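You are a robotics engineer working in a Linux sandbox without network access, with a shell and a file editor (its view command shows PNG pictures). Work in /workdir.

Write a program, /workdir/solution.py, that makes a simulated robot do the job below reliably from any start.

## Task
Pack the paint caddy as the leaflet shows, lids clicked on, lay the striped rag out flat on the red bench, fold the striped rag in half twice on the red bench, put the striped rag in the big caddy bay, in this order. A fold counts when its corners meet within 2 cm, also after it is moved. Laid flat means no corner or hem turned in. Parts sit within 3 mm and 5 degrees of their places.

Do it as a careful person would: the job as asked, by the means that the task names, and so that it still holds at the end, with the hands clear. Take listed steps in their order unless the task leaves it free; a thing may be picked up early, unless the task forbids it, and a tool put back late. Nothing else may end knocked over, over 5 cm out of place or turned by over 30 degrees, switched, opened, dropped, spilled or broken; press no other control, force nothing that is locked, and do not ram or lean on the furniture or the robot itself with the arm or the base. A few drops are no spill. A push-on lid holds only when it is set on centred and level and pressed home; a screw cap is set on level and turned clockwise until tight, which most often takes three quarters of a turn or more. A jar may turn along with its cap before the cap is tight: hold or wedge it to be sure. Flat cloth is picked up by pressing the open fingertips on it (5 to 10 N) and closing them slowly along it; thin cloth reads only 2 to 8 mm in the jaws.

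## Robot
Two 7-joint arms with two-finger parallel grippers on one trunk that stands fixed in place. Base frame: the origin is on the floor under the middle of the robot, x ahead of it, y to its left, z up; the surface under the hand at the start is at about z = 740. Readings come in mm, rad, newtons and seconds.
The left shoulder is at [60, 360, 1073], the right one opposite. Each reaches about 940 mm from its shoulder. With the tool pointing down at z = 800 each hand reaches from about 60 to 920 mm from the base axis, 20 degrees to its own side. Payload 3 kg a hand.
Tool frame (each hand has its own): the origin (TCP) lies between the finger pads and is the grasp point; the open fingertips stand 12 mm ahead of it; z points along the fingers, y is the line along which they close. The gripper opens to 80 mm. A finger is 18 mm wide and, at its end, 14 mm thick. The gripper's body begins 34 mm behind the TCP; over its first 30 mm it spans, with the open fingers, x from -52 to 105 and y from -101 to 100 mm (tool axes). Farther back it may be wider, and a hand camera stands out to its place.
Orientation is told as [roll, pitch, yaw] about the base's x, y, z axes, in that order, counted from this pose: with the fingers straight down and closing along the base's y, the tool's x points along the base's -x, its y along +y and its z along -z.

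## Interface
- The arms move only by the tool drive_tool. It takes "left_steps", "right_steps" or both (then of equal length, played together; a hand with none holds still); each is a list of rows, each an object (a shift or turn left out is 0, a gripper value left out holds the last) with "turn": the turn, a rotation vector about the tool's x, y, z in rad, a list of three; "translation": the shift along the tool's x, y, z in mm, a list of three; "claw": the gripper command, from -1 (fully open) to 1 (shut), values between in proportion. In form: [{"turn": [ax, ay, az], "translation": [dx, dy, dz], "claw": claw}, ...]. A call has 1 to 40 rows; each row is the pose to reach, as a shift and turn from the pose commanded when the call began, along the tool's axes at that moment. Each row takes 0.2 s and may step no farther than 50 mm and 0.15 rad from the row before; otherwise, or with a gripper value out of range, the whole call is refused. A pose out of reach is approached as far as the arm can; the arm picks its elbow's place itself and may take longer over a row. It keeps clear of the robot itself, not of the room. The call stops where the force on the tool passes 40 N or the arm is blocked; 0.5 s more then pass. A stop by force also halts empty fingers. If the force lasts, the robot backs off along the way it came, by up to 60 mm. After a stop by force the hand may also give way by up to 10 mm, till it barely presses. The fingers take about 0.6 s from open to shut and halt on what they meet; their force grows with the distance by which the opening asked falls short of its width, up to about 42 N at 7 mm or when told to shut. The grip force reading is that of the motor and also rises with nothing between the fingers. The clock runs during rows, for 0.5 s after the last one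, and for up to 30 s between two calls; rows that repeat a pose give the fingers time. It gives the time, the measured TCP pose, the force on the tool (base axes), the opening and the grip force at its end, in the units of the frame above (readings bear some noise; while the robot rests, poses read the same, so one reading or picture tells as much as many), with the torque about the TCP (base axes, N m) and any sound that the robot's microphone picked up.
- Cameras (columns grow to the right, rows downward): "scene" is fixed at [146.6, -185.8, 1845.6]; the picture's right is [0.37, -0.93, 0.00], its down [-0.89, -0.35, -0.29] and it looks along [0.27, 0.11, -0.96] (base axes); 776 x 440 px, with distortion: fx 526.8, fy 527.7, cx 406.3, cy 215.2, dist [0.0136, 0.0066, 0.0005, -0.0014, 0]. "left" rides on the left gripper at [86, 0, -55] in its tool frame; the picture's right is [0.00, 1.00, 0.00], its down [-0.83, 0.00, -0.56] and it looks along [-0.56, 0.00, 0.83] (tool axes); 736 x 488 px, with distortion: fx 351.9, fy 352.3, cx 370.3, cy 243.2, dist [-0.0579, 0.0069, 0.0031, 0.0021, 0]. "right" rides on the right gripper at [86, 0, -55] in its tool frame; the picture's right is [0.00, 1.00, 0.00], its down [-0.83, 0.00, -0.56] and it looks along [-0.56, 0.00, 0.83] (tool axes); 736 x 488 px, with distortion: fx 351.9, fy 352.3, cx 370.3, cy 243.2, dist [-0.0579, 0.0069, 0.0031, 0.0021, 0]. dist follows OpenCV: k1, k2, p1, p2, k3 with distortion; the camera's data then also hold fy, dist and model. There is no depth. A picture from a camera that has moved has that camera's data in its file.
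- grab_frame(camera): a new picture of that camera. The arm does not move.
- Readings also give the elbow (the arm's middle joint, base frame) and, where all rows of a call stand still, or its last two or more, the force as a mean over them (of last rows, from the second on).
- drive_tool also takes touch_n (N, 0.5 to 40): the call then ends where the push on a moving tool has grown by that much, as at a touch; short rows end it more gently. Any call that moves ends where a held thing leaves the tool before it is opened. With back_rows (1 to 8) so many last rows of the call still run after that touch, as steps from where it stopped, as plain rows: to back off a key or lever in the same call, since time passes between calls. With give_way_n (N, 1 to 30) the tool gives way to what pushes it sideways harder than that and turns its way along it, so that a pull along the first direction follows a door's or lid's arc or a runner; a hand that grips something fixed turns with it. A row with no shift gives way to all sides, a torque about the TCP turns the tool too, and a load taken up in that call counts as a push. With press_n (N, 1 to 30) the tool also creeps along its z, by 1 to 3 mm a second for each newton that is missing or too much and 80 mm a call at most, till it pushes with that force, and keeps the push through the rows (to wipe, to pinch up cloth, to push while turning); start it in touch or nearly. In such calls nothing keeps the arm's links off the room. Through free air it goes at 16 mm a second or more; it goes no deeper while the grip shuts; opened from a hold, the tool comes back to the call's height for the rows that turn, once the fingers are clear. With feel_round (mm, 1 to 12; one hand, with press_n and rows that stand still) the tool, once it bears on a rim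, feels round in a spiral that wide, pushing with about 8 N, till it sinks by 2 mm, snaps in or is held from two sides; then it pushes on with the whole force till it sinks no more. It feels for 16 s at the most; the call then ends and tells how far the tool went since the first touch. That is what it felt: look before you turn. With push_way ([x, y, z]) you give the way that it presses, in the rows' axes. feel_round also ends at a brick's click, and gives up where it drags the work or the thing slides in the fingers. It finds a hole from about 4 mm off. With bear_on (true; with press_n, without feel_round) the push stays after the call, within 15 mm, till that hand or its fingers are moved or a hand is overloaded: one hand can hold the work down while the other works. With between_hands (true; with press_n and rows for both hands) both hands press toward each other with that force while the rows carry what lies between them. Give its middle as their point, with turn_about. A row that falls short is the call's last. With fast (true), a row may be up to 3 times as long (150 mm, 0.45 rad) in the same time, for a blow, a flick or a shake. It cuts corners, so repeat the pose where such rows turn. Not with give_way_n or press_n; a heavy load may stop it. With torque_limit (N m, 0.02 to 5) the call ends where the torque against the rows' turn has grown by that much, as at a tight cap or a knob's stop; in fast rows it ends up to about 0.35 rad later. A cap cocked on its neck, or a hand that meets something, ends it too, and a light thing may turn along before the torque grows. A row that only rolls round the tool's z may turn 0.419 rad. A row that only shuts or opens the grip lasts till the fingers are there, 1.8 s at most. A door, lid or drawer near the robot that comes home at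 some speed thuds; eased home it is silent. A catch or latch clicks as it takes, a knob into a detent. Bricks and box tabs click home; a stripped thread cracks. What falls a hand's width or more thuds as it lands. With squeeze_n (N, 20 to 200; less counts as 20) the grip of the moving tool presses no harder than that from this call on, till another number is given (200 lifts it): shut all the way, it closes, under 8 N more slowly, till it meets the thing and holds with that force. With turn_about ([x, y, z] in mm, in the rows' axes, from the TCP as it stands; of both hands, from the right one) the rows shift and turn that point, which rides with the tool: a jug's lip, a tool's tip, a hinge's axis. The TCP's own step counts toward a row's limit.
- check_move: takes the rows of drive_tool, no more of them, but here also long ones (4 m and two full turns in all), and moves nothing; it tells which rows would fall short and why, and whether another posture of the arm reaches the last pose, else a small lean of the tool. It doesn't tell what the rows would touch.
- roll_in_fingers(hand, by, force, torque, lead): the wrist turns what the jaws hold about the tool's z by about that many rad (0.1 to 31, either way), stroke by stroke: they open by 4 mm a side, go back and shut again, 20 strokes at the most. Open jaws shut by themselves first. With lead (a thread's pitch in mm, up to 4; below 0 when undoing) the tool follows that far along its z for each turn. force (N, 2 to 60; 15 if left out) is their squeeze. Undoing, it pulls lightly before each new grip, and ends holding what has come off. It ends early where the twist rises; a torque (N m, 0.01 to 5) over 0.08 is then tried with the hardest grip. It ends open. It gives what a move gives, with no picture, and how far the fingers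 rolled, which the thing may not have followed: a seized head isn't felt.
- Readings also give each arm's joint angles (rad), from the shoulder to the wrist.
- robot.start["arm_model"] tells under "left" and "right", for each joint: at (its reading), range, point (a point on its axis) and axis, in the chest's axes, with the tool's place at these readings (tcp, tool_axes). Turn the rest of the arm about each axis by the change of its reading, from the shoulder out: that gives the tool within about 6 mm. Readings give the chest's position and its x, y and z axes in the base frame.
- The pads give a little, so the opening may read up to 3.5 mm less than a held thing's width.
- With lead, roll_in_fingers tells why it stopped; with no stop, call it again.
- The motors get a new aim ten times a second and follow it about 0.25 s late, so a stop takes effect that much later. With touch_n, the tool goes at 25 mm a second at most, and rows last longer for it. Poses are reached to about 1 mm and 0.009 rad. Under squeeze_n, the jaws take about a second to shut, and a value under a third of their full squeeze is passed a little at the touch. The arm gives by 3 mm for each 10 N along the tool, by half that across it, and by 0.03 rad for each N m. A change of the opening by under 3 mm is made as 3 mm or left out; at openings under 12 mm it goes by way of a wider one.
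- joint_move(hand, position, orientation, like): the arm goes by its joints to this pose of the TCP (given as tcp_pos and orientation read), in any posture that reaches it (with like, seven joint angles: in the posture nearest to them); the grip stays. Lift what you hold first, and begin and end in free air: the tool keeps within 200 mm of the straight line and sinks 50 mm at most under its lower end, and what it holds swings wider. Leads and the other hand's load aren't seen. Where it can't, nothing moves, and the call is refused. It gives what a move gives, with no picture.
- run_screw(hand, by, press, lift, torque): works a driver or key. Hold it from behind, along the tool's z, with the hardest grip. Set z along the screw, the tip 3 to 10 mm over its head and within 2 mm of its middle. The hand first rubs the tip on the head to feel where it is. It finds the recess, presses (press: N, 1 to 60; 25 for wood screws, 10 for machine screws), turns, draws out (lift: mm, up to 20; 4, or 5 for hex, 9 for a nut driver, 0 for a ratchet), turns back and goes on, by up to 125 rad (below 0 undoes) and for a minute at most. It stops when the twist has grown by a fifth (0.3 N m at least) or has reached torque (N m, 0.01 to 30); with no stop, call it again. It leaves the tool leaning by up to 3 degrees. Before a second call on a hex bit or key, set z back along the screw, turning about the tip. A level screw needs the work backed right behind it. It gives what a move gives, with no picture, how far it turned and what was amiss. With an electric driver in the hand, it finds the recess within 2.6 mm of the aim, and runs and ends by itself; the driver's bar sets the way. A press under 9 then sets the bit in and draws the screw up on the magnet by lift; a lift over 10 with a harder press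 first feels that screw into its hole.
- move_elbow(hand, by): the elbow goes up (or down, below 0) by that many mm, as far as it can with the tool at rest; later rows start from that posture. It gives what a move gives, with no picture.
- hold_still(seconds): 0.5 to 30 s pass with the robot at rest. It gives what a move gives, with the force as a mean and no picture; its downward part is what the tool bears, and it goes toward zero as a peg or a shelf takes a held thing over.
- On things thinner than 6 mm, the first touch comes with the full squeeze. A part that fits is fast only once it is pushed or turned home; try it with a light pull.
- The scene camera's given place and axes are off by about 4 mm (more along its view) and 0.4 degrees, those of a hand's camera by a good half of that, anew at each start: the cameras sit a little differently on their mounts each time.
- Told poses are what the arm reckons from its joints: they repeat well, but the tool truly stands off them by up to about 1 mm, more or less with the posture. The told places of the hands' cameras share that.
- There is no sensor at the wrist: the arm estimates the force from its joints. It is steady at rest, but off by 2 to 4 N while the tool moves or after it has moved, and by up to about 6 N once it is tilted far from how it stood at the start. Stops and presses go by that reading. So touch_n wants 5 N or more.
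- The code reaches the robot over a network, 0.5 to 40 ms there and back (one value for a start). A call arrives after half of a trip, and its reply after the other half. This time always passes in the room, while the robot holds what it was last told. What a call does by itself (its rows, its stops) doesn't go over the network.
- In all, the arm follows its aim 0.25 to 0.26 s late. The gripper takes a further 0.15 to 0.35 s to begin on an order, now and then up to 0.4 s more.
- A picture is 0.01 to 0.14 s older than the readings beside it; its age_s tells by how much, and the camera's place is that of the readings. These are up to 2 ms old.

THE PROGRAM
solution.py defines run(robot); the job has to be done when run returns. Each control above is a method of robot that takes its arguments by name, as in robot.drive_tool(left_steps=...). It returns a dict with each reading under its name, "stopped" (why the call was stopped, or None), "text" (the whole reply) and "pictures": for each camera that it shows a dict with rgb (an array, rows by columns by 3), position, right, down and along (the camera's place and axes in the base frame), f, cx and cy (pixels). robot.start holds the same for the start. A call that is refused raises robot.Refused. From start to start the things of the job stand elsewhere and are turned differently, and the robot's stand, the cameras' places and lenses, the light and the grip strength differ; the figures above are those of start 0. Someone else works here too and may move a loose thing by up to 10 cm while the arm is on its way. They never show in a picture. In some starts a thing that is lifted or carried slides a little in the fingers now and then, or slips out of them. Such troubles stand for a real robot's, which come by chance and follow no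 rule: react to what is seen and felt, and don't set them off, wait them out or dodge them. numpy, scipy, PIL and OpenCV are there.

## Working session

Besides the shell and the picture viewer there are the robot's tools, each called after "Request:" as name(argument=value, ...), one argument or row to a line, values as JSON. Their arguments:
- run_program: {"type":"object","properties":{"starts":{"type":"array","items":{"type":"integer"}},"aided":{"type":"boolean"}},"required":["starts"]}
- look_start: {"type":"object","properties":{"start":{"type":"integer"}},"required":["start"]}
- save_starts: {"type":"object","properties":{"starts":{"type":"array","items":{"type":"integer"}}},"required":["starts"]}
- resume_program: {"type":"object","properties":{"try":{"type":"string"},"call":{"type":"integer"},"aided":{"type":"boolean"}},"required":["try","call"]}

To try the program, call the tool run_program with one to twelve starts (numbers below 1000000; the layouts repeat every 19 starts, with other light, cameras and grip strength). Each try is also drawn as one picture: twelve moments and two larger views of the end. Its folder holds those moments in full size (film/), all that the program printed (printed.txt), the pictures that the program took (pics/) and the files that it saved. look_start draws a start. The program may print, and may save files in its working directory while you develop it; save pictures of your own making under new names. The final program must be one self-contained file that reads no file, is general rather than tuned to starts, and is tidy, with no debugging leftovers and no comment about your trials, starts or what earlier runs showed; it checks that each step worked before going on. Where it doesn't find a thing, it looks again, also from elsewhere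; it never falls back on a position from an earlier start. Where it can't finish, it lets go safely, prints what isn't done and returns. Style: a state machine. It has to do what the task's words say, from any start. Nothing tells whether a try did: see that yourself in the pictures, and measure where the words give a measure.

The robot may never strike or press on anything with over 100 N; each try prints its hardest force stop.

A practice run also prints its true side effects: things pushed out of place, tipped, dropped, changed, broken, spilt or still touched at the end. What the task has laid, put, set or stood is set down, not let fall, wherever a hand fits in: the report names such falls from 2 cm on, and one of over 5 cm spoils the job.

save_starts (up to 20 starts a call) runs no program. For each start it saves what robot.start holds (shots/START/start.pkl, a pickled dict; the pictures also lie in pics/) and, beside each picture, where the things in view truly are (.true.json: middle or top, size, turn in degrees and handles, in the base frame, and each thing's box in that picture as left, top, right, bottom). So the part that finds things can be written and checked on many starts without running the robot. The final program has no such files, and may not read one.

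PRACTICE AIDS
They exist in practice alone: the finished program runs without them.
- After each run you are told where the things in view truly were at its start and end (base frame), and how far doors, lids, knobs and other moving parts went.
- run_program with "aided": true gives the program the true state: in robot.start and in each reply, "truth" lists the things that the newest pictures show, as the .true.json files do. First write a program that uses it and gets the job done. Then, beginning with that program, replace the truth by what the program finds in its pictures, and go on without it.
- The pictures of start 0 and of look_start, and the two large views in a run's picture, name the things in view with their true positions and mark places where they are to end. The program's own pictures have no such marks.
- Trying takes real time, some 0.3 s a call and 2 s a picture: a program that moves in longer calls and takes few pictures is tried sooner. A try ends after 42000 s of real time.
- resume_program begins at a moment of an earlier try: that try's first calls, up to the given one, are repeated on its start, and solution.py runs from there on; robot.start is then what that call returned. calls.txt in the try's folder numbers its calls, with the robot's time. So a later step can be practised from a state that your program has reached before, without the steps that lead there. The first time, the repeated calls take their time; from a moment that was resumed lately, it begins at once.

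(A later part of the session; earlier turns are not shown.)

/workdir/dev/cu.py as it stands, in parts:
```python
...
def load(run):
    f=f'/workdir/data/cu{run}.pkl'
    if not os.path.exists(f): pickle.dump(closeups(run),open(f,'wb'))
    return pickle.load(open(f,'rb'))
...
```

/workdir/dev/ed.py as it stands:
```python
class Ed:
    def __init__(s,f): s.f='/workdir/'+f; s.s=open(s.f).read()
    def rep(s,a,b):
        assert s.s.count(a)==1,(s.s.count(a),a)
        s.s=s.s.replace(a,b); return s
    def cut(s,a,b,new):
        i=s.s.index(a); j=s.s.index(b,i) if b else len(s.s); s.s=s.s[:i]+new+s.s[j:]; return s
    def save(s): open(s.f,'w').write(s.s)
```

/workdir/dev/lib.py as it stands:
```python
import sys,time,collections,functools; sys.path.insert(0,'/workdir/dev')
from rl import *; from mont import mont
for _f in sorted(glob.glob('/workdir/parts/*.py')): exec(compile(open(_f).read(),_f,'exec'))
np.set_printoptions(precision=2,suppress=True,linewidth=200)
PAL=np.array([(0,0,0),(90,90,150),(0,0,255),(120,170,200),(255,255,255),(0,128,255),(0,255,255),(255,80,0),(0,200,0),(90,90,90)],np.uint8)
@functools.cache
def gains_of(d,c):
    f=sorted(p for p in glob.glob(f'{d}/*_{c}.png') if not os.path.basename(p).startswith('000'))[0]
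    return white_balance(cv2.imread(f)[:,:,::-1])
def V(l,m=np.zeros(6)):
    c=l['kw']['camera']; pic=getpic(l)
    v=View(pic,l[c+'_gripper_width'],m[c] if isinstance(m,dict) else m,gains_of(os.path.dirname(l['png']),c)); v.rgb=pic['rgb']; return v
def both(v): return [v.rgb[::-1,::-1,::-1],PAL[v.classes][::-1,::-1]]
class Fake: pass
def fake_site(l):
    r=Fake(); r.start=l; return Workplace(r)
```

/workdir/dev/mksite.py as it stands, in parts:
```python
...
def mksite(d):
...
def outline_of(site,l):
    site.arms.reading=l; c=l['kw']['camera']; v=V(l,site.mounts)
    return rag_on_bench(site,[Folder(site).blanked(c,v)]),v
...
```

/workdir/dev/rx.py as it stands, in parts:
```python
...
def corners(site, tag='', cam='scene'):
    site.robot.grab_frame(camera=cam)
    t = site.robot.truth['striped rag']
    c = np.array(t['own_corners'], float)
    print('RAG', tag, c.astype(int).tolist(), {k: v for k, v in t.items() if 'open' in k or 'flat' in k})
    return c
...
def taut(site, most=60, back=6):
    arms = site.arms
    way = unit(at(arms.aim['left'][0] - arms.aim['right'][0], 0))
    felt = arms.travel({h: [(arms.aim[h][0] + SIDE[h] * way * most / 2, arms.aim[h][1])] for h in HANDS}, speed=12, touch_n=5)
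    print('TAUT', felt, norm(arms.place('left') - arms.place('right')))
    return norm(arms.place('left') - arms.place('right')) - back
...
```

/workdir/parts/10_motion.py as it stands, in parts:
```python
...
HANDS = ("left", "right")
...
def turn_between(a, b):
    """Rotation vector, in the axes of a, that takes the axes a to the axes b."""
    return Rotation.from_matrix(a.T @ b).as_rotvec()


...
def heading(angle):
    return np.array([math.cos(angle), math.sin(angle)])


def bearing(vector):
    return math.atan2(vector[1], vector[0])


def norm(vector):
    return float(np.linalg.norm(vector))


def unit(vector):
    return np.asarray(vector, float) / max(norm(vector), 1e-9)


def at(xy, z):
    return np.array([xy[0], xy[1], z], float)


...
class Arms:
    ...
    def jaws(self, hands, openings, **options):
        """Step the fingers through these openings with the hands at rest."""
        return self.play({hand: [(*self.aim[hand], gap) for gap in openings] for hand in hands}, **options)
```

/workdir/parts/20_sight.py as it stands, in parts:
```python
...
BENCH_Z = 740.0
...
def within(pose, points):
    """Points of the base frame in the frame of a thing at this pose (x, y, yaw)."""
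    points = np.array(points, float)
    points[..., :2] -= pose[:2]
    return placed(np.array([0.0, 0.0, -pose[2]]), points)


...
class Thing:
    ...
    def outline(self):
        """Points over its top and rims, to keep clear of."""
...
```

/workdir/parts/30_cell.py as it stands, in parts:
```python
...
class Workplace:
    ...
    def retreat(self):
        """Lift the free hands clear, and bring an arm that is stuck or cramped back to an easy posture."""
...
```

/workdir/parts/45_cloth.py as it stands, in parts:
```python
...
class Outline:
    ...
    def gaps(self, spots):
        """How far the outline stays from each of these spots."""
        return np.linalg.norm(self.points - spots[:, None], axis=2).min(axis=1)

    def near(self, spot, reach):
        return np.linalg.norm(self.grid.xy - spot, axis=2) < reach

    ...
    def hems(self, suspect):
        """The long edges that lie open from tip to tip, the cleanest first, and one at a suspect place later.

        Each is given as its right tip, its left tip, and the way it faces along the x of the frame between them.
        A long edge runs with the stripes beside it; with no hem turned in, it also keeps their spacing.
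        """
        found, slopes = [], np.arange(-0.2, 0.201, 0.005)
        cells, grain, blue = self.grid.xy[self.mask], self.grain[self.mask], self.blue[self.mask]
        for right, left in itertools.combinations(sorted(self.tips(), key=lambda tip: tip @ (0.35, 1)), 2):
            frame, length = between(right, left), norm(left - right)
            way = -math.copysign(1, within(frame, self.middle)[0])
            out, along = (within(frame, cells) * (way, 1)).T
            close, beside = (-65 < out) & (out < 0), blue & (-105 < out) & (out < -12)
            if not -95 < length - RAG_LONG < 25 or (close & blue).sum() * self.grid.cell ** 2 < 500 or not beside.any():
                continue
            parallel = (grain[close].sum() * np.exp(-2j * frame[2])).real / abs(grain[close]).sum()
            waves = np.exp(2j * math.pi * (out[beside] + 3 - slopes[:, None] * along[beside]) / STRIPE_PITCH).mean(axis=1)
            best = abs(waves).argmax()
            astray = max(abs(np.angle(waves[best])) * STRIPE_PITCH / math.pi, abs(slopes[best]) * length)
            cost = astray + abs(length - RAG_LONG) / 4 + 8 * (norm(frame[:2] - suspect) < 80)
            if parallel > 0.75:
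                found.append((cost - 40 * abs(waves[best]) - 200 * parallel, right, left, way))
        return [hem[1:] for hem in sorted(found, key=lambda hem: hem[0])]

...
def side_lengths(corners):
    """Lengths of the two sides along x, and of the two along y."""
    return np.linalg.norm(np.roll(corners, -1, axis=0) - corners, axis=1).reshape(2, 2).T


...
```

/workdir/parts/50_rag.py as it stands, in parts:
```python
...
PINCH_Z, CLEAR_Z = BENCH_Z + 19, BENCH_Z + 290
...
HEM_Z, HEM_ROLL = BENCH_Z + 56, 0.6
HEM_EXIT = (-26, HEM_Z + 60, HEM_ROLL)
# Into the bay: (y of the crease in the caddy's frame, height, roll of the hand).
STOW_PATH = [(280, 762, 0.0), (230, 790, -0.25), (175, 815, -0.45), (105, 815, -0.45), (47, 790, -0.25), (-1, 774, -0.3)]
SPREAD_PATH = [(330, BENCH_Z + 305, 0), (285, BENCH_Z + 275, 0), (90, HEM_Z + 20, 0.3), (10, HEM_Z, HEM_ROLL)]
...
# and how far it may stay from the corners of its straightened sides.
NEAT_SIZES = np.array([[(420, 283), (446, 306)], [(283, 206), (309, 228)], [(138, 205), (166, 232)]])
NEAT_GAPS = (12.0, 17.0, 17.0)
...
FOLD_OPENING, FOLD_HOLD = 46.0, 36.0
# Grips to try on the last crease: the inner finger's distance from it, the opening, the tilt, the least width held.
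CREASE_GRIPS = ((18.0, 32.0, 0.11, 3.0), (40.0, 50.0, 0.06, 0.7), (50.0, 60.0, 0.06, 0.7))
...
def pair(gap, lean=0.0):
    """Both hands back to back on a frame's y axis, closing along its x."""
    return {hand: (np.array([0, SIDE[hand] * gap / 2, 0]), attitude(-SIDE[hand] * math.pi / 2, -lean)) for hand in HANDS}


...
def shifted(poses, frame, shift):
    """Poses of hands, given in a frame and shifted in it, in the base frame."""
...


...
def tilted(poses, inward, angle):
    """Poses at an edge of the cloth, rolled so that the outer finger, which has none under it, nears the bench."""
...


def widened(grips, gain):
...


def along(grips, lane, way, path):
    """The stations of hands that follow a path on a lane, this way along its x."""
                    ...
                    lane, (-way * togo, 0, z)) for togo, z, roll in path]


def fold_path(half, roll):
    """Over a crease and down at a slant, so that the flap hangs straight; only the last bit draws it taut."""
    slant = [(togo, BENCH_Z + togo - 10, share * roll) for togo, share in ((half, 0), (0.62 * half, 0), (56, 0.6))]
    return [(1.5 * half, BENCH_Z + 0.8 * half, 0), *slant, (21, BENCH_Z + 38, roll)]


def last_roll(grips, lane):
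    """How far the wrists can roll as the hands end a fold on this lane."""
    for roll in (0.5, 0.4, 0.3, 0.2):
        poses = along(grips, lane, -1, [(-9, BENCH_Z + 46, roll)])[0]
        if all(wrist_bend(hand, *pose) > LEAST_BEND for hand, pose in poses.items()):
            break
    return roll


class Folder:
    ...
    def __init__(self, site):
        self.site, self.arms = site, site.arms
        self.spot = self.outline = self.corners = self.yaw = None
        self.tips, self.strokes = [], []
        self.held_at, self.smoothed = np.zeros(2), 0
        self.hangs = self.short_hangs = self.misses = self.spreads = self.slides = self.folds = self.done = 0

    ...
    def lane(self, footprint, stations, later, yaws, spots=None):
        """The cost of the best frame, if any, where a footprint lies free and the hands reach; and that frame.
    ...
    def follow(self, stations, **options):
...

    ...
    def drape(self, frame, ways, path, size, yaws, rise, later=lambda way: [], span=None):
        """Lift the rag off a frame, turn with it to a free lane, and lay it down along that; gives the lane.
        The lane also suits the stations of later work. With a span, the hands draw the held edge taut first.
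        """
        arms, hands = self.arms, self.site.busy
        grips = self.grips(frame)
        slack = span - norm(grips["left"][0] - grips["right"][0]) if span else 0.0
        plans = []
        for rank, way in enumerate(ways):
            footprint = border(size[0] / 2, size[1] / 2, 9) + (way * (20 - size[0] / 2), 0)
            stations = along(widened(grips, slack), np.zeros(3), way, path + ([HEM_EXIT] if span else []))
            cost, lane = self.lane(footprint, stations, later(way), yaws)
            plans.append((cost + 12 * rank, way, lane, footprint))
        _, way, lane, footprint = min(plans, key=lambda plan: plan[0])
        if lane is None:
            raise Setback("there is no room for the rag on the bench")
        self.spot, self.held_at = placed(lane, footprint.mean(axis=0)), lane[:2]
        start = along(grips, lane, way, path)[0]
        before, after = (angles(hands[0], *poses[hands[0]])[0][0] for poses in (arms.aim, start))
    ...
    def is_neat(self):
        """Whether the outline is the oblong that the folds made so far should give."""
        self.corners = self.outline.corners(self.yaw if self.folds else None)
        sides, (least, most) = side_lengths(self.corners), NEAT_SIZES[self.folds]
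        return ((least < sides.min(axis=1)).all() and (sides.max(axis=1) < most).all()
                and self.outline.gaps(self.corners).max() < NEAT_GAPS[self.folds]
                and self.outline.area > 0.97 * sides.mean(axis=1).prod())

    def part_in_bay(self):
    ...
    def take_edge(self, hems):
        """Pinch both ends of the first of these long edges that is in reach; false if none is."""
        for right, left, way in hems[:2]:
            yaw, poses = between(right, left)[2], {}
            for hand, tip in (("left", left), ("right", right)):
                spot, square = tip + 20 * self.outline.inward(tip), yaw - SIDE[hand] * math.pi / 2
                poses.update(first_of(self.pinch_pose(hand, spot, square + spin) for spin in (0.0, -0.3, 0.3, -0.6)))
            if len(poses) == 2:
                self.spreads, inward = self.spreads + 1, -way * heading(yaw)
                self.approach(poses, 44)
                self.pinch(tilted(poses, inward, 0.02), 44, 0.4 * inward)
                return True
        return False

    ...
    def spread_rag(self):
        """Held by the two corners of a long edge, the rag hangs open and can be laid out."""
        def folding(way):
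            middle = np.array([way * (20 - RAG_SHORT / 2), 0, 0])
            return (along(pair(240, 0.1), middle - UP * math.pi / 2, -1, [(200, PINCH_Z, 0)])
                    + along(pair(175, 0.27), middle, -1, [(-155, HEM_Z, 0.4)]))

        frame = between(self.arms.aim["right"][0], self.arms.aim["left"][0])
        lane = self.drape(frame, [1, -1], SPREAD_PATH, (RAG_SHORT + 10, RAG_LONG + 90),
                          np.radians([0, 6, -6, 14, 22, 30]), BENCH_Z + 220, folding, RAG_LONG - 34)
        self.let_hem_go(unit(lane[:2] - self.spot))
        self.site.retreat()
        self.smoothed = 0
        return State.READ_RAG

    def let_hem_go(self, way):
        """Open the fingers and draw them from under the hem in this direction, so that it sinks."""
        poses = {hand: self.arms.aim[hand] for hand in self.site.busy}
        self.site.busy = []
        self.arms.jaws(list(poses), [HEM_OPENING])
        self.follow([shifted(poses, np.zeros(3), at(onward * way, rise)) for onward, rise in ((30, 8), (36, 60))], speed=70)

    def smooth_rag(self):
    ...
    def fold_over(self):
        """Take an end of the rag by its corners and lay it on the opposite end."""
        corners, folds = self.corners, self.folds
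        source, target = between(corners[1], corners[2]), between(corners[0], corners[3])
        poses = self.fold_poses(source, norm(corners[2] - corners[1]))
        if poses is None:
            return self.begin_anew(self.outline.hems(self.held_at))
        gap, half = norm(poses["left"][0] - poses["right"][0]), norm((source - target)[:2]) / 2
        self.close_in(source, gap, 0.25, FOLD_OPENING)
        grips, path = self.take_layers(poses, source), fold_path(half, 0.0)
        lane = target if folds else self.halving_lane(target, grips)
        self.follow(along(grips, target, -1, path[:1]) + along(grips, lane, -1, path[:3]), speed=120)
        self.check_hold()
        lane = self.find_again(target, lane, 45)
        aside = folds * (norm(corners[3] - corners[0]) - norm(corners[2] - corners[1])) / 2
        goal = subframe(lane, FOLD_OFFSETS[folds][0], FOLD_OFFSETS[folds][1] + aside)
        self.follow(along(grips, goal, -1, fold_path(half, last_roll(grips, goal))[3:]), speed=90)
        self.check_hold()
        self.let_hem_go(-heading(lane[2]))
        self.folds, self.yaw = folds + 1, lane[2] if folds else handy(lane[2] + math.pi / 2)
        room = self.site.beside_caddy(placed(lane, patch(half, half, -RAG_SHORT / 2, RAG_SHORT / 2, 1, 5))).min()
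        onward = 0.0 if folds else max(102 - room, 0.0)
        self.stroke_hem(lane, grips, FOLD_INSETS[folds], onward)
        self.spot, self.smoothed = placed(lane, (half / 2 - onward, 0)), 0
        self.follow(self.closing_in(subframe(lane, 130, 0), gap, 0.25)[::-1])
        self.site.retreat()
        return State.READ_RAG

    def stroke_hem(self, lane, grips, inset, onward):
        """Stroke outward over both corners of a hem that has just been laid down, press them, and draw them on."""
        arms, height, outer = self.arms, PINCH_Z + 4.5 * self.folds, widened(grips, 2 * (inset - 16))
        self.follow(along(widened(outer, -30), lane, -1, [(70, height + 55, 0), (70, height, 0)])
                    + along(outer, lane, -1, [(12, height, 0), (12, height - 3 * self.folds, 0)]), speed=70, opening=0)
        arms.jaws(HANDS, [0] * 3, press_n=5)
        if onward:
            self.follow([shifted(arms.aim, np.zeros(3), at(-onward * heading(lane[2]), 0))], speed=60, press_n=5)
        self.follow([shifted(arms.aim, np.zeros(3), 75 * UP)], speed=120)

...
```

View /workdir/view/gs.png

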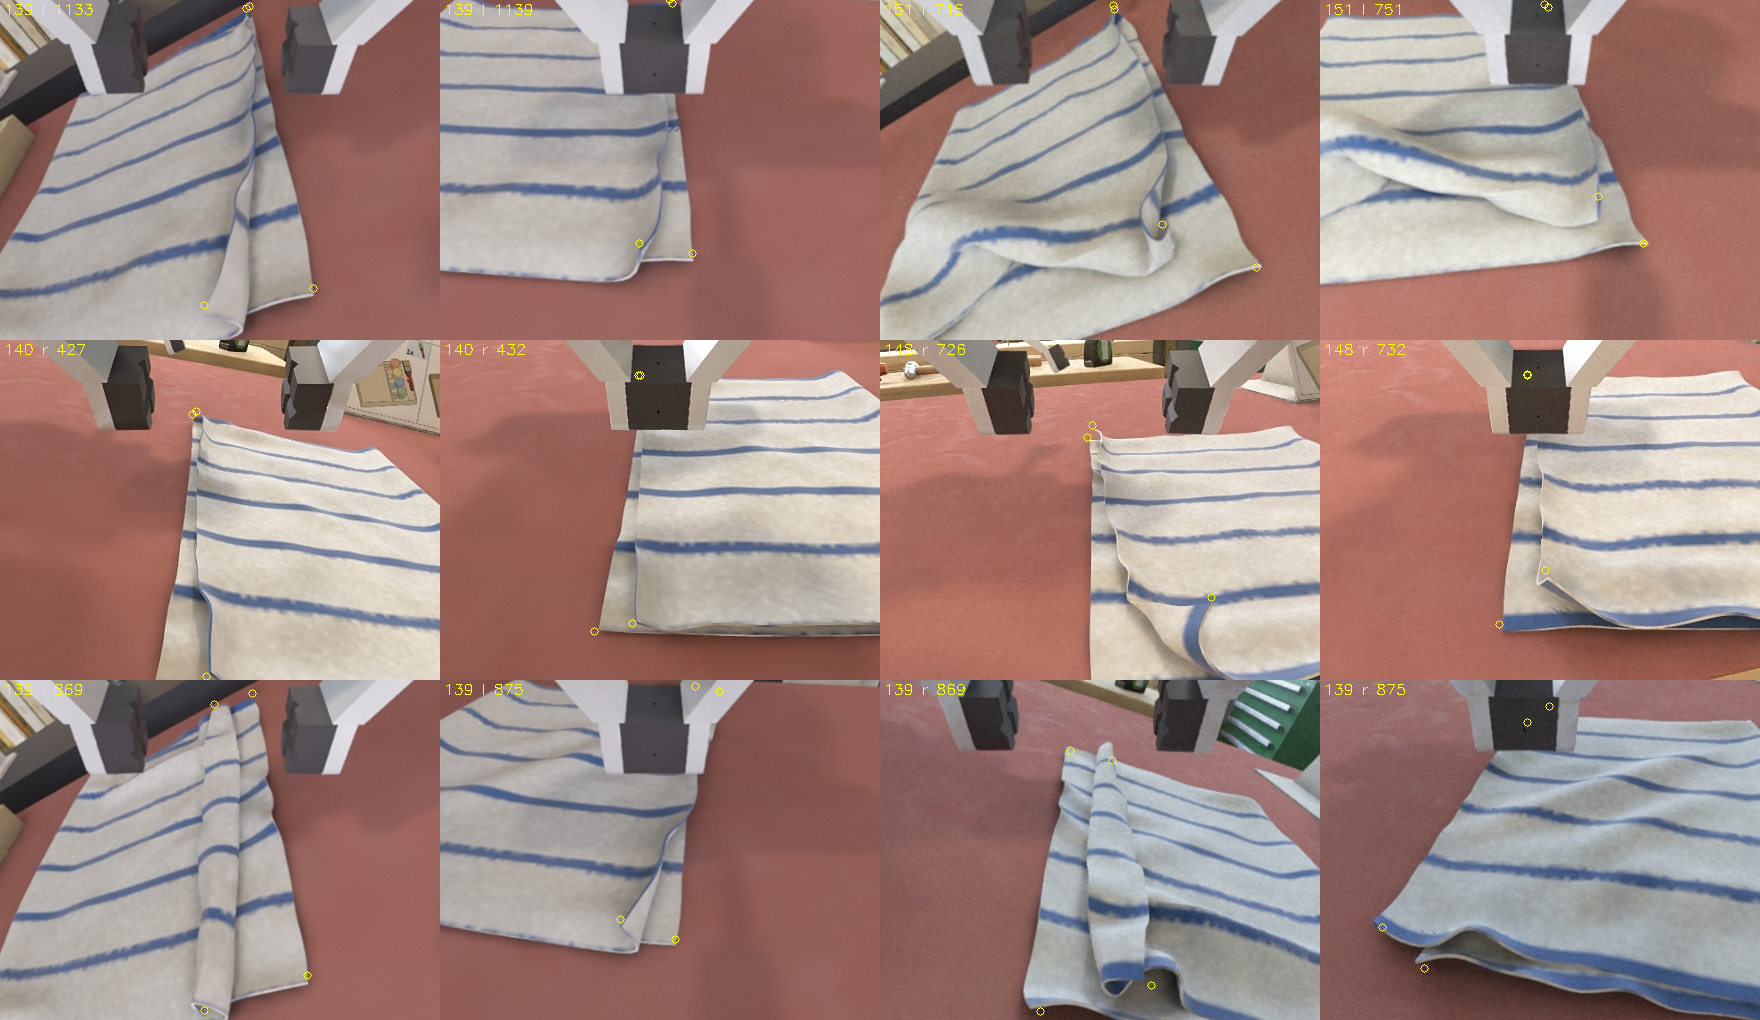

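```bash
cd /workdir/dev; cat mksite.py; cat v_flat.py; sed -n 1,140p ../parts/20_sight.py
```

```text
from lib import *
def mksite(d):
    f=d+'/site.pkl'
    S=states(d)
    site=fake_site(S[0][1]); site.packed=set(PARTS)
    if not os.path.exists(f):
        R=[l for s,l in S if s==S[0][0]]
        site.find_furniture([V(l) for l in R[:-6]])
        cal=lambda ls,c:max((calibrate([V(l) for l in ls],c,dp) for dp in (-8,0,8)),key=lambda r:r[2])
        fit={h:cal([l for l in R[-6:] if l['kw']['camera']==h],site.caddy) for h in HANDS}
        t=tr(next(l for s,l in S if s.startswith('READ_RAG')),'paint caddy'); c=np.array([*t.get('centre',t.get('top'))[:2],fit['right'][1][2]])
        pickle.dump(dict(bench=site.bench,leaflet=site.leaflet,caddy=c,mounts={h:fit[h][0] for h in HANDS}),open(f,'wb'))
    site.__dict__.update(pickle.load(open(f,'rb')))
    return site,S
def outline_of(site,l):
    site.arms.reading=l; c=l['kw']['camera']; v=V(l,site.mounts)
    return rag_on_bench(site,[Folder(site).blanked(c,v)]),v
def code(d):
    s,_=mksite(d); a=lambda v:f'np.array({np.round(v,5).tolist()})'
    return f"""
def dev_site(robot):
    robot.start = robot.hold_still(seconds=0.5); site = Workplace(robot); site.packed = set(PARTS)
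    site.bench, site.caddy, site.leaflet = {a(s.bench)}, {a(s.caddy)}, {a(s.leaflet)}
    site.mounts = dict(right={a(s.mounts['right'])}, left={a(s.mounts['left'])})
    site.gains = dict(right={a(gains_of(d+'/pics','right'))}, left={a(gains_of(d+'/pics','left'))})
    return site
"""
if __name__=='__main__':
    if len(sys.argv)==2: open('/workdir/dev/site.py.txt','w').write(code(sys.argv[1]))
    else:
        for d in sys.argv[1:]: mksite(d)
from mksite import *
from s_q import attempts
def flats(d):
    site,S=mksite(d); out=[]; last=''; cur=[]
    for s,l in S:
        if s.startswith('READ_RAG'):
            if s!=last: cur=[]
            cur.append(l)
        if s.startswith('FOLD_ONCE') and s!=last: out.append(cur)
        last=s
    return site,out
if __name__=='__main__':
    rows=[]
    for a in sys.argv[2:]:
        s,k=a.split('.'); site,F=flats(f'/workdir/data/{sys.argv[1]}_start{s}'); ls=[l for l in F[int(k)-1] if l['kw']['camera']=='left']; l=ls[-1]
        o,v=outline_of(site,l); q=o.corners(); c=np.array(tr(l,'striped rag')['own_corners'],float)
        c=c[[np.linalg.norm(c[:,:2]-p,axis=1).argmin() for p in q]]
        print(a,len(ls),'gaps',o.gaps(q).round(),'true off',np.linalg.norm(c[:,:2]-q,axis=1).round(),'z',c[:,2]-740,side_lengths(q).round().ravel())
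        row=[]
        for p,t in zip(q,c):
            u=v.project(at(p,743)); x,y=u.round().astype(int); pad=cv2.copyMakeBorder(v.rgb[:,:,::-1],60,60,60,60,0)
            im=cv2.resize(pad[y+20:y+100,x+20:x+100],None,fx=3,fy=3,interpolation=cv2.INTER_CUBIC)
            f=lambda w:tuple(((w-(x,y)+40.5)*3).round().astype(int).tolist())
            cv2.circle(im,f(u),3,(0,255,0),1); cv2.circle(im,f(v.project(t)),3,(0,255,255),1)
            im=im[::-1,::-1].copy(); cv2.putText(im,f"{a} z{t[2]-740:.0f}",(3,14),0,0.5,(0,255,255),1); row.append(im)
        rows.append(np.hstack(row))
    if len(rows)%2: rows.append(rows[0]*0)
    cv2.imwrite('/workdir/view/flat.png',np.vstack([np.hstack(rows[k:k+2]) for k in range(0,len(rows),2)]))


# ---------------------------------------------------------------- pictures

BENCH_Z = 740.0
UNKNOWN, BENCH, RED, WOOD, WHITE, ORANGE, YELLOW, BLUE, GREEN, HIDDEN = range(10)
PAINTS = {"green": GREEN, "blue": BLUE, "yellow": YELLOW, "orange": ORANGE}
BENCH_COLOUR = np.array([1.575, 1.0, 0.91])
CAMERA_PLACE = np.array([86.0, 0.0, -55.0])
CAMERA_AXES = np.array([[0, 1, 0], [-0.8266, 0, -0.5628], [-0.5628, 0, 0.8266]])


def votes(good, bad=-1.0):
    """Score for each class of pixel: 1 for the good ones, 0 where nothing can be seen."""
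    table = np.full(HIDDEN + 1, bad, np.float32)
    table[list(good)] = 1.0
    table[HIDDEN] = 0.0
    return table


def white_balance(rgb):
    """Gains that take a camera's colour cast out, from a picture that shows mostly the bench."""
    colours = cv2.blur(np.asarray(rgb, np.float32) / 255, (5, 5))
    hue, saturation, _ = cv2.split(cv2.cvtColor(colours, cv2.COLOR_RGB2HSV))
    reddish = ((hue > 335) | (hue < 18)) & (saturation > 0.25)
    if reddish.mean() < 0.1:
        return np.ones(3)
    gains = BENCH_COLOUR / np.median(colours[reddish], axis=0)
    return np.clip(gains / gains[1], 0.8, 1.25)


class View:
    """A picture of a hand's camera with its geometry, each pixel classed by its colour."""

    def __init__(self, picture, opening, mount, gains):
        self.smooth = cv2.GaussianBlur((np.asarray(picture["rgb"]) * gains / 255).astype(np.float32), (0, 0), 0.8)
        u, _, vt = np.linalg.svd(np.array([picture[k] for k in ("right", "down", "along")], float))
        self.told = np.array(picture["position"], float), u @ vt
        self.lens = np.array([[picture["f"], 0, picture["cx"]],
                              [0, picture.get("fy", picture["f"]), picture["cy"]], [0, 0, 1.0]])
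        self.distortion = np.array(picture.get("dist", np.zeros(5)), float)
        self.remount(mount)
        self.classes = self._classify()
        self._hide_fingers(opening)

    def remount(self, mount):
        """Correct the told pose by a shift and a turn of the camera on its mount."""
        place, axes = self.told
        self.place = place + mount[:3] @ axes
        self.axes = turned(mount[3:]) @ axes

    def _classify(self):
        hue, saturation, value = cv2.split(cv2.cvtColor(self.smooth, cv2.COLOR_RGB2HSV))
        hue = (hue + 60) % 360 - 60
        reddish = (hue > -25) & (hue < 15) & (saturation > 0.2)
        bench_hue, bench_saturation = 9.0, 0.43
        if reddish.mean() > 0.08:
            bench_hue, bench_saturation = np.median(hue[reddish]), np.median(saturation[reddish])
        warm = np.clip(bench_hue + 5.5, 12.5, 17.0)
        classes = np.full(hue.shape, UNKNOWN, np.uint8)
        classes[(hue > -25) & (hue <= warm + 3)] = BENCH
        classes[(hue > -25) & (hue <= warm) & (saturation > min(bench_saturation + 0.1, 0.56))] = RED
        classes[(hue > 26) & (hue < 62)] = WOOD
        classes[(hue > warm) & (hue < 29) & (saturation > 0.4)] = ORANGE
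        classes[(hue > 38) & (hue < 68) & (saturation > np.clip(0.47 - 0.012 * (hue - 42), 0.33, 1))] = YELLOW
        classes[saturation < 0.2] = WHITE
        classes[(hue >= 68) & (hue < 170) & (saturation > 0.13)] = GREEN
        classes[(hue > 190) & (hue < 245) & (saturation > 0.2)] = BLUE
        classes[value < 0.09] = UNKNOWN
        return classes

    def _hide_fingers(self, opening):
        pad = [(-2, 14), (16, 14), (16, -10), (-2, -10)]
        shank = [(3, -8), (16, 14), (29, -34), (29, -45), (8, -45)]
        for side in (-1, 1):
            for outline in (pad, shank):
                points = np.array([(x, side * (opening / 2 + y), z) for y, z in outline for x in (-12, 12)])
                pixels = self._pixels((points - CAMERA_PLACE) @ CAMERA_AXES.T)
                hull = cv2.convexHull(pixels.round().astype(np.int32))
                cv2.fillConvexPoly(self.classes, hull, HIDDEN)
                cv2.polylines(self.classes, [hull], True, HIDDEN, 10)

    def hide(self, points):
        """Leave out of account the part of the picture that these points span."""
        cv2.fillConvexPoly(self.classes, cv2.convexHull(self.project(points).round().astype(np.int32)), HIDDEN)

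    def _pixels(self, local):
        depth = np.maximum(local[..., 2], np.linalg.norm(local[..., :2], axis=-1) / 3 + 1e-6)
        x, y = local[..., 0] / depth, local[..., 1] / depth
        k1, k2, p1, p2, k3 = self.distortion
        r2 = x * x + y * y
        gain = 1 + r2 * (k1 + r2 * (k2 + r2 * k3))
        bent = np.stack([x * gain + 2 * p1 * x * y + p2 * (r2 + 2 * x * x),
                         y * gain + 2 * p2 * x * y + p1 * (r2 + 2 * y * y)], -1)
        return bent * np.diag(self.lens)[:2] + self.lens[:2, 2]

    def project(self, points):
        return self._pixels((np.asarray(points, float) - self.place) @ self.axes.T)

    def rays(self, pixels):
        pixels = np.asarray(pixels, float).reshape(-1, 1, 2)
        flat = cv2.undistortPoints(pixels, self.lens, self.distortion).reshape(-1, 2)
        return np.column_stack([flat, np.ones(len(flat))]) @ self.axes

    def onto(self, pixels, z):
        """Where the rays of these pixels pass the height z."""
        rays = self.rays(pixels)
        return self.place + rays * ((z - self.place[2]) / rays[:, 2])[:, None]

    def classes_at(self, points):
        column, row = np.moveaxis(self.project(points).round().astype(int), -1, 0)
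        rows, columns = self.classes.shape
        inside = (column >= 0) & (column < columns) & (row >= 0) & (row < rows)
        found = self.classes[row.clip(0, rows - 1), column.clip(0, columns - 1)]
        return np.where(inside, found, HIDDEN).astype(np.uint8)

    def colours_at(self, points):
        """Colours at a two-dimensional array of points."""
        return cv2.remap(self.smooth, self.project(points).astype(np.float32), None, cv2.INTER_LINEAR)

    def edges_near(self, points, normals, reach):
        """The sharpest change of colour along the normal of each point, and whether there is one."""
        offsets = np.linspace(-reach, reach, 25)
        lines = points[:, None] + normals[:, None] * offsets[:, None]
        colours = np.log(self.colours_at(lines) + 0.03)
        slope = np.linalg.norm(ndimage.gaussian_filter1d(colours, 1.2, axis=1, order=1, mode="nearest"), axis=2)
        peak = slope.argmax(axis=1).clip(1, len(offsets) - 2)
        before, top, after = (slope[np.arange(len(points)), peak + k] for k in (-1, 0, 1))
        found = (self.classes_at(lines) != HIDDEN).all(axis=1) & (peak > 2) & (peak < len(offsets) - 3)
        found &= top / (offsets[1] - offsets[0]) > 0.05
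        fine = peak + 0.5 * (after - before) / np.maximum(2 * top - before - after, 1e-6)
        return points + normals * np.interp(fine, np.arange(len(offsets)), offsets)[:, None], found


class Grid:
    """Square cells over the bench; the first index runs along x, the second along y."""

    def __init__(self, middle, reach, cell):
        self.cell = cell
        self.half = int(math.ceil(reach / cell))
```

```bash
cd /workdir/dev; cat > s_corner.py <<'EOF'
from mksite import *
rows=[]
for run in sys.argv[1:]:
  for d in sorted(glob.glob(f'/workdir/data/{run}_start*')):
    try: site,S=mksite(d)
    except Exception as e: print(d,e); continue
    last=''; G=[]
    for s,l in S:
        if s!=last: G.append((s,[]))
        G[-1][1].append(l); last=s
    for i,(s,ls) in enumerate(G):
        if not s.startswith('READ_RAG'): continue
        t=tr(ls[-1],'striped rag')
        if t['lies_open']<0.9: continue
        ls=[l for l in ls if l['kw']['camera']=='left']
        if not ls: continue
        try: o,v=outline_of(site,ls[-1])
        except Setback: continue
        q=o.corners(); sd=side_lengths(q)
        if sd[0].min()<415 or sd[1].min()<280: continue
        c=np.array(t['own_corners'],float); c=c[[np.linalg.norm(c[:,:2]-p,axis=1).argmin() for p in q]]
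        nxt=G[i+1][0].split()[0] if i+1<len(G) else ''; prv=G[i-1][0].split()[0]
        rows.append(dict(d=d,n=ls[-1]['n'],nxt=nxt,prv=prv,q=q,c=c,pts=o.points,cut=o.cut,cam=v.place,open=t['lies_open'],nv=len(ls)))
pickle.dump(rows,open('/workdir/data/corners.pkl','wb')); print(len(rows))
EOF
ls ../data; time python3 s_corner.py 034 041
```

```text
034_start104
034_start114
034_start117
034_start119
034_start120
034_start122
034_start125
034_start127
034_start130
034_start78
034_start91
034_start96
041_start133
041_start135
041_start137
041_start139
041_start140
041_start141
041_start143
041_start145
041_start146
041_start148
041_start150
041_start151
cu034.pkl
pre.pkl
176
real	0m37.483s
user	0m33.984s
sys	0m4.400s
```

```bash
cd /workdir/dev
cat > s_corner2.py <<'EOF'
from lib import *
R=pickle.load(open('/workdir/data/corners.pkl','rb')); out=[]
for r in R:
    q,c,P=r['q'],r['c'],r['pts']
    for k in range(4):
        a,b=unit(q[k-1]-q[k]),unit(q[(k+1)%4]-q[k]); A=np.linalg.inv(np.array([a,b]).T)
        L=(P-q[k])@A.T; near=(L<60).all(axis=1); L=L[near]
        gap=np.linalg.norm(L,axis=1).min(); dg=L.sum(axis=1)/1.414; lat=(L[:,0]-L[:,1])/1.414
        w=np.ptp(lat[dg<dg.min()+7])
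        t=(c[k,:2]-q[k])@A.T
        out.append((r['d'].split('/')[-1][:3]+'_'+r['d'].split('start')[1],r['n'],r['prv'][:6],r['nxt'][:6],k,gap,w,t[0],t[1],c[k,2]-740,r['nv']))
out.sort(key=lambda o:-np.hypot(o[7],o[8]))
sel=[o for o in out if o[2]=='SMOOTH' and o[5]<13]
print(len(sel))
for o in sel[:70]: print('%s %4d %s %s k%d gap %4.1f w %4.1f true %3.0f %3.0f z %2.0f nv%d'%o)
g=np.array([o[5:10] for o in sel]); good=np.hypot(g[:,2],g[:,3])<9
print('good gap pct',np.percentile(g[good,0],[50,90,97,100]),'w',np.percentile(g[good,1],[50,90,97,100]))
EOF
python3 s_corner2.py
```

```text
0Traceback (most recent call last):
  File "/workdir/dev/s_corner2.py", line 16, in <module>
    g=np.array([o[5:10] for o in sel]); good=np.hypot(g[:,2],g[:,3])<9
                                                      ~^^^^^
IndexError: too many indices for array: array is 1-dimensional, but 2 were indexed
```

```bash
cd /workdir/dev; sed -i "s/o\[2\]=='SMOOTH'/o[2]=='READ_R'/" s_corner2.py; python3 s_corner2.py
```

```text
310
034_104 1137 READ_R FOLD_O k2 gap 10.9 w 25.6 true  17  19 z 26 nv1
041_140  776 READ_R READ_R k1 gap 11.8 w 31.3 true  13  22 z 19 nv1
041_140  778 READ_R FOLD_O k1 gap 11.8 w 31.4 true  12  21 z 19 nv1
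041_148 1186 READ_R FOLD_O k3 gap 12.2 w 28.3 true  13  19 z  1 nv3
041_137 1181 READ_R  k1 gap 12.4 w 29.7 true  14  16 z  1 nv1
041_150  419 READ_R FOLD_O k0 gap 12.0 w 35.2 true  13  14 z  1 nv1
041_151  726 READ_R FOLD_O k2 gap  7.5 w 15.4 true  17   5 z 16 nv1
041_151  726 READ_R FOLD_O k0 gap  7.7 w 21.2 true  12  11 z 20 nv1
041_133  800 READ_R FOLD_O k3 gap  8.9 w 29.7 true   9  13 z 23 nv1
041_143 1113 READ_R  k1 gap 11.5 w 21.9 true   5  15 z  2 nv1
034_114 1015 READ_R FOLD_O k0 gap  5.2 w 15.7 true  14   1 z 16 nv2
041_135  855 READ_R FOLD_O k0 gap  9.5 w 15.8 true  13   6 z 10 nv1
041_145  781 READ_R READ_R k3 gap  1.4 w 16.8 true   6  13 z  1 nv1
034_127 1361 READ_R READ_R k2 gap  7.7 w 25.6 true  13   6 z 14 nv1
041_143  632 READ_R READ_R k0 gap  8.1 w 15.6 true  14   0 z  4 nv1
034_127 1023 READ_R READ_R k2 gap  4.8 w 22.6 true   9   9 z 25 nv1
041_145  988 READ_R FOLD_O k0 gap  6.7 w 18.5 true  12   5 z 17 nv1
034_114  267 READ_R FOLD_O k0 gap  4.4 w 12.6 true  12   1 z 10 nv1
034_120  642 READ_R FOLD_O k0 gap  5.6 w 16.0 true  12   3 z  9 nv1
034_119 1203 READ_R HANG_R k2 gap  4.9 w 10.8 true  12   3 z 16 nv2
034_114  613 READ_R FOLD_O k1 gap 11.2 w 15.7 true   2  12 z  4 nv1
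041_150  419 READ_R FOLD_O k3 gap  4.5 w 14.9 true   6  10 z 17 nv1
041_137  538 READ_R FOLD_O k3 gap  4.6 w 13.0 true   1  12 z 12 nv1
034_119 1195 READ_R READ_R k2 gap  5.2 w 11.3 true  11   4 z 16 nv1
041_140 1026 READ_R FOLD_O k1 gap  5.2 w 15.6 true   4  11 z 12 nv1
041_150 1058 READ_R FOLD_O k3 gap  5.0 w 15.7 true   3  11 z 15 nv1
041_137  538 READ_R FOLD_O k2 gap  3.8 w 18.3 true  -5  10 z  1 nv1
034_120  766 READ_R FOLD_O k0 gap 10.2 w 23.0 true  10   5 z  1 nv1
041_135  855 READ_R FOLD_O k2 gap  6.7 w 35.5 true   6   9 z  3 nv1
041_143  703 READ_R FOLD_O k2 gap  4.8 w 11.1 true   7   8 z 16 nv1
034_120 1012 READ_R FOLD_O k0 gap  6.0 w 14.5 true  10   4 z 10 nv1
041_135  318 READ_R READ_R k0 gap  9.4 w 13.1 true  10  -1 z  3 nv1
034_122  489 READ_R FOLD_O k1 gap  9.5 w 12.7 true  -4  -9 z  2 nv3
034_122 1125 READ_R FOLD_O k1 gap  6.0 w 12.8 true  -0  10 z 15 nv3
034_125  747 READ_R FOLD_O k3 gap  6.2 w 13.8 true   5  -9 z  3 nv1
034_127 1075 READ_R FOLD_O k3 gap  6.9 w 15.5 true   6   8 z 10 nv1
034_114  852 READ_R FOLD_O k0 gap  3.6 w 15.3 true   9   4 z 10 nv1
034_119 1024 READ_R FOLD_O k3 gap  6.9 w 15.9 true  -4   9 z  8 nv2
041_139 1113 READ_R FOLD_O k0 gap  2.5 w 12.7 true  10   1 z 13 nv1
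034_122 1125 READ_R FOLD_O k2 gap  7.0 w 18.5 true   9  -4 z  2 nv3
041_139  407 READ_R READ_R k1 gap  4.1 w 14.2 true   5   8 z 11 nv1
041_151  446 READ_R FOLD_O k1 gap  9.8 w 18.8 true   2   9 z  2 nv1
041_145  832 READ_R FOLD_O k2 gap  4.4 w 12.6 true   7   7 z 16 nv1
034_96  992 READ_R FOLD_O k2 gap  7.4 w 11.7 true   5   8 z  8 nv1
034_127 1413 READ_R FOLD_O k3 gap  4.7 w 15.7 true   7   6 z  5 nv1
034_120  766 READ_R FOLD_O k1 gap  7.8 w 20.0 true   2   9 z  1 nv1
041_143  632 READ_R READ_R k1 gap  7.2 w 18.5 true   3   8 z  1 nv1
041_141  358 READ_R FOLD_O k2 gap  8.0 w 18.6 true   9   1 z  1 nv3
034_125  747 READ_R FOLD_O k1 gap  2.8 w 10.2 true   0   9 z 12 nv1
034_127  376 READ_R FOLD_O k0 gap  1.7 w 12.7 true   5   7 z 18 nv1
034_114  613 READ_R FOLD_O k2 gap  2.1 w 12.7 true   3  -8 z  2 nv1
034_91  396 READ_R READ_R k0 gap  4.1 w 14.0 true   8  -1 z 11 nv3
041_140 1026 READ_R FOLD_O k0 gap  3.6 w 14.6 true   8  -1 z 10 nv1
034_130  420 READ_R FOLD_O k3 gap  2.4 w 15.2 true   5  -6 z  9 nv1
034_114 1015 READ_R FOLD_O k2 gap  1.4 w  8.4 true   1   8 z 20 nv2
034_127 1023 READ_R READ_R k3 gap  8.2 w 18.7 true   6   6 z  1 nv1
041_148 1186 READ_R FOLD_O k2 gap  9.7 w 23.2 true   7   5 z  1 nv3
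041_141  358 READ_R FOLD_O k3 gap  9.6 w 16.0 true   2   8 z  1 nv3
034_114  267 READ_R FOLD_O k3 gap  4.1 w 15.8 true   8  -3 z 10 nv1
034_120  642 READ_R FOLD_O k1 gap  2.2 w 18.2 true   6   6 z 10 nv1
034_130  420 READ_R FOLD_O k2 gap  1.3 w 14.0 true  -1  -8 z  7 nv1
041_150  811 READ_R READ_R k1 gap  8.0 w 15.9 true   2   8 z  4 nv1
041_139  407 READ_R READ_R k0 gap  6.8 w 17.2 true   7   2 z  5 nv1
034_130  792 READ_R FOLD_O k0 gap  9.4 w 21.1 true   6   5 z  1 nv1
034_120  766 READ_R FOLD_O k3 gap  1.3 w 21.0 true   2  -7 z  2 nv1
034_127 1413 READ_R FOLD_O k0 gap  2.5 w  9.9 true  -1   8 z  7 nv1
034_125 1174 READ_R FOLD_O k1 gap  7.2 w 17.2 true   4   7 z  1 nv1
034_122  825 READ_R FOLD_O k1 gap 12.7 w 15.2 true   6  -5 z 16 nv3
034_96  439 READ_R FOLD_O k2 gap  2.8 w 17.1 true   7   2 z 14 nv1
034_119 1069 READ_R READ_R k0 gap  7.2 w 18.7 true   7  -3 z  1 nv1
good gap pct [ 3.3   6.46  8.58 12.67] w [15.4  18.73 21.18 25.41]
```

```bash
cd /workdir/dev; cp ../parts/50_rag.py 50_rag_041.py.txt; cp ../parts/45_cloth.py 45_cloth_041.py.txt; cat > /tmp/p42.py <<'EOF'
import sys; sys.path.insert(0,'/workdir/dev')
from ed import Ed
e=Ed('parts/45_cloth.py')
e.rep('''    def near(self, spot, reach):''','''    def bluntness(self, corners):
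        """How wide the outline is just behind the tip of each corner; one that is turned in leaves it wide."""
        widths = []
        for before, corner, after in zip(np.roll(corners, 1, axis=0), corners, np.roll(corners, -1, axis=0)):
            depth, across = within(at(corner, bearing(unit(before - corner) + unit(after - corner))), self.points).T
            widths.append(np.ptp(across[depth < depth.min() + 7]))
        return np.array(widths)

    def near(self, spot, reach):''')
e.rep('''the cleanest first, and one at a suspect place later.''','''the cleanest first, but one at a suspect place last.''')
e.rep("8 * (norm(frame[:2] - suspect) < 80)","60 * (norm(frame[:2] - suspect) < 80)")
e.save()

e=Ed('parts/50_rag.py')
e.rep('''HEM_EXIT = (-26, HEM_Z + 60, HEM_ROLL)
''','''HEM_EXITS = [(-20, HEM_Z + 8, HEM_ROLL), (-26, HEM_Z + 60, HEM_ROLL - 0.3)]
''')
e.rep("path + ([HEM_EXIT] if span else []))","path + (HEM_EXITS[1:] if span else []))")
e.cut("NEAT_SIZES = ","# Grips to try",'''NEAT_SIZES = np.array([[(420, 283), (446, 306)], [(288, 210), (306, 221.5)], [(138, 205), (166, 232)]])
NEAT_GAPS = (11.0, 9.0, 17.0)
# For either fold: the fingers' distance from the sides, the hands' tilts to try, the aim's offset,
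# and by how much the crease is lifted on the way, which leaves it round.
FOLD_INSETS, FOLD_TILTS = (32.0, 25.0), ((0.02, 0.04), (0.045, 0.06, 0.08))
FOLD_OFFSETS, FOLD_LIFTS = ((6.0, -5.0), (5.0, -2.0)), ((5.0, 5.0), (20.0, 0.0))
FOLD_OPENING, FOLD_HOLD = 46.0, 36.0
''')
e.cut("def fold_path(","def last_roll",'''def fold_path(half, lifts, roll=0.0):
    """Over a crease and down at a slant, so that the flap hangs straight; only the last bit draws it taut."""
    slant = [(togo, BENCH_Z + togo - 10 + lift, share * roll)
             for togo, lift, share in zip((half, 0.62 * half, 56), (*lifts, 0), (0, 0, 0.6))]
    return [(1.5 * half, BENCH_Z + 0.8 * half, 0), *slant, (21, BENCH_Z + 38, roll)]


''')
e.rep("fold_path(half, 0.0)","fold_path(half, FOLD_LIFTS[folds])")
e.rep("fold_path(half, last_roll(grips, goal))[3:]","fold_path(half, FOLD_LIFTS[folds], last_roll(grips, goal))[3:]")
e.rep("self.held_at, self.smoothed = np.zeros(2), 0","self.held_at, self.smoothed, self.facing = np.zeros(2), 0, -1")
e.rep("self.spreads, inward = self.spreads + 1, -way * heading(yaw)","self.spreads, self.facing, inward = self.spreads + 1, way, -way * heading(yaw)")
e.rep('''        """Held by the two corners of a long edge, the rag hangs open and can be laid out."""''',
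'''        """Held by the two corners of a long edge, the rag hangs open and can be laid out.

        Laid out anew, it is turned over, so that a corner that has curled under comes to lie on top.
        """''')
e.rep("        lane = self.drape(frame, [1, -1], SPREAD_PATH,","        way = -self.facing if self.spreads > 1 else 1\n        lane = self.drape(frame, [way, -way], SPREAD_PATH,")
e.rep('''        self.let_hem_go(unit(lane[:2] - self.spot))
        self.site.retreat()
        self.smoothed = 0
''','''        self.smoothed = 0
        self.let_hem_go(unit(lane[:2] - self.spot))
        self.site.retreat()
''')
e.rep('''        self.follow([shifted(poses, np.zeros(3), at(onward * way, rise)) for onward, rise in ((30, 8), (36, 60))], speed=70)
''','''        self.follow([shifted(tilted(poses, -way, roll), np.zeros(3), at(onward * way, rise))
                     for onward, rise, roll in ((30, 8, 0.0), (36, 60, -0.3))], speed=70)
''')
e.rep('''HEM_EXITS = [(-20, HEM_Z + 8, HEM_ROLL), (-26, HEM_Z + 60, HEM_ROLL - 0.3)]''','''HEM_EXIT = (-20, HEM_Z + 8, HEM_ROLL)''')
e.rep("path + (HEM_EXITS[1:] if span else []))","path + ([HEM_EXIT] if span else []))")
e.rep('''                and self.outline.gaps(self.corners).max() < NEAT_GAPS[self.folds]
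''','''                and self.outline.gaps(self.corners).max() < NEAT_GAPS[self.folds]
                and (self.folds or self.outline.bluntness(self.corners).max() < 24)
''')
e.cut('''        """Stroke outward over both corners of a hem''','''        arms.jaws(HANDS, [0] * 3, press_n=5)''','''        """Stroke twice outward over both corners of a hem that has just been laid down, press them, and draw them on."""
        arms, height, outer = self.arms, PINCH_Z + 4.5 * self.folds, widened(grips, 2 * (inset - 16))
        first = [(70, height + 55, 0), (70, height, 0), (4, height, 0), (4, height + 35, 0)]
        self.follow(along(widened(outer, (-60, -40)[self.folds - 1]), lane, -1, first)
                    + along(widened(outer, -30), lane, -1, [(70, height + 40, 0), (70, height, 0)])
                    + along(outer, lane, -1, [(12, height, 0), (12, height - 3 * self.folds, 0)]), speed=80, opening=0)
''')
e.save()
EOF
python3 /tmp/p42.py; python3 - <<'EOF'
import sys; sys.path.insert(0,'/workdir/dev')
from lib import *
# check the sense of the un-roll
for way in (1,-1):
    g=pair(400); st=along(g,np.zeros(3),way,[(0,800,0.6)])[0]
    u=tilted(st,-np.array([way,0.]),-0.3); ref=along(g,np.zeros(3),way,[(0,800,0.3)])[0]
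    print([round(norm(turn_between(u[h][1],ref[h][1])),3) for h in HANDS])
EOF
grep -n "height" ../parts/50_rag.py | sed -n 1,20p
```

```text
[0.0, 0.0]
[0.0, 0.0]
5:# free bench; a path lists (distance still to go along its x, height of the hands, roll of the hands).
14:# Into the bay: (y of the crease in the caddy's frame, height, roll of the hand).
222:        """The poses of the hands that hold the rag, in a frame and without their height."""
281:        height = max(place[2], BENCH_Z + 240)
282:        path = [(60, height, 0), (0, BENCH_Z + 45, 0)]
283:        self.drape(at(place, 0), [-1], path, (260, 400), (0.0, -0.5, 0.5), height)
532:        arms, height, outer = self.arms, PINCH_Z + 4.5 * self.folds, widened(grips, 2 * (inset - 16))
533:        first = [(70, height + 55, 0), (70, height, 0), (4, height, 0), (4, height + 35, 0)]
535:                    + along(widened(outer, -30), lane, -1, [(70, height + 40, 0), (70, height, 0)])
536:                    + along(outer, lane, -1, [(12, height, 0), (12, height - 3 * self.folds, 0)]), speed=80, opening=0)
```

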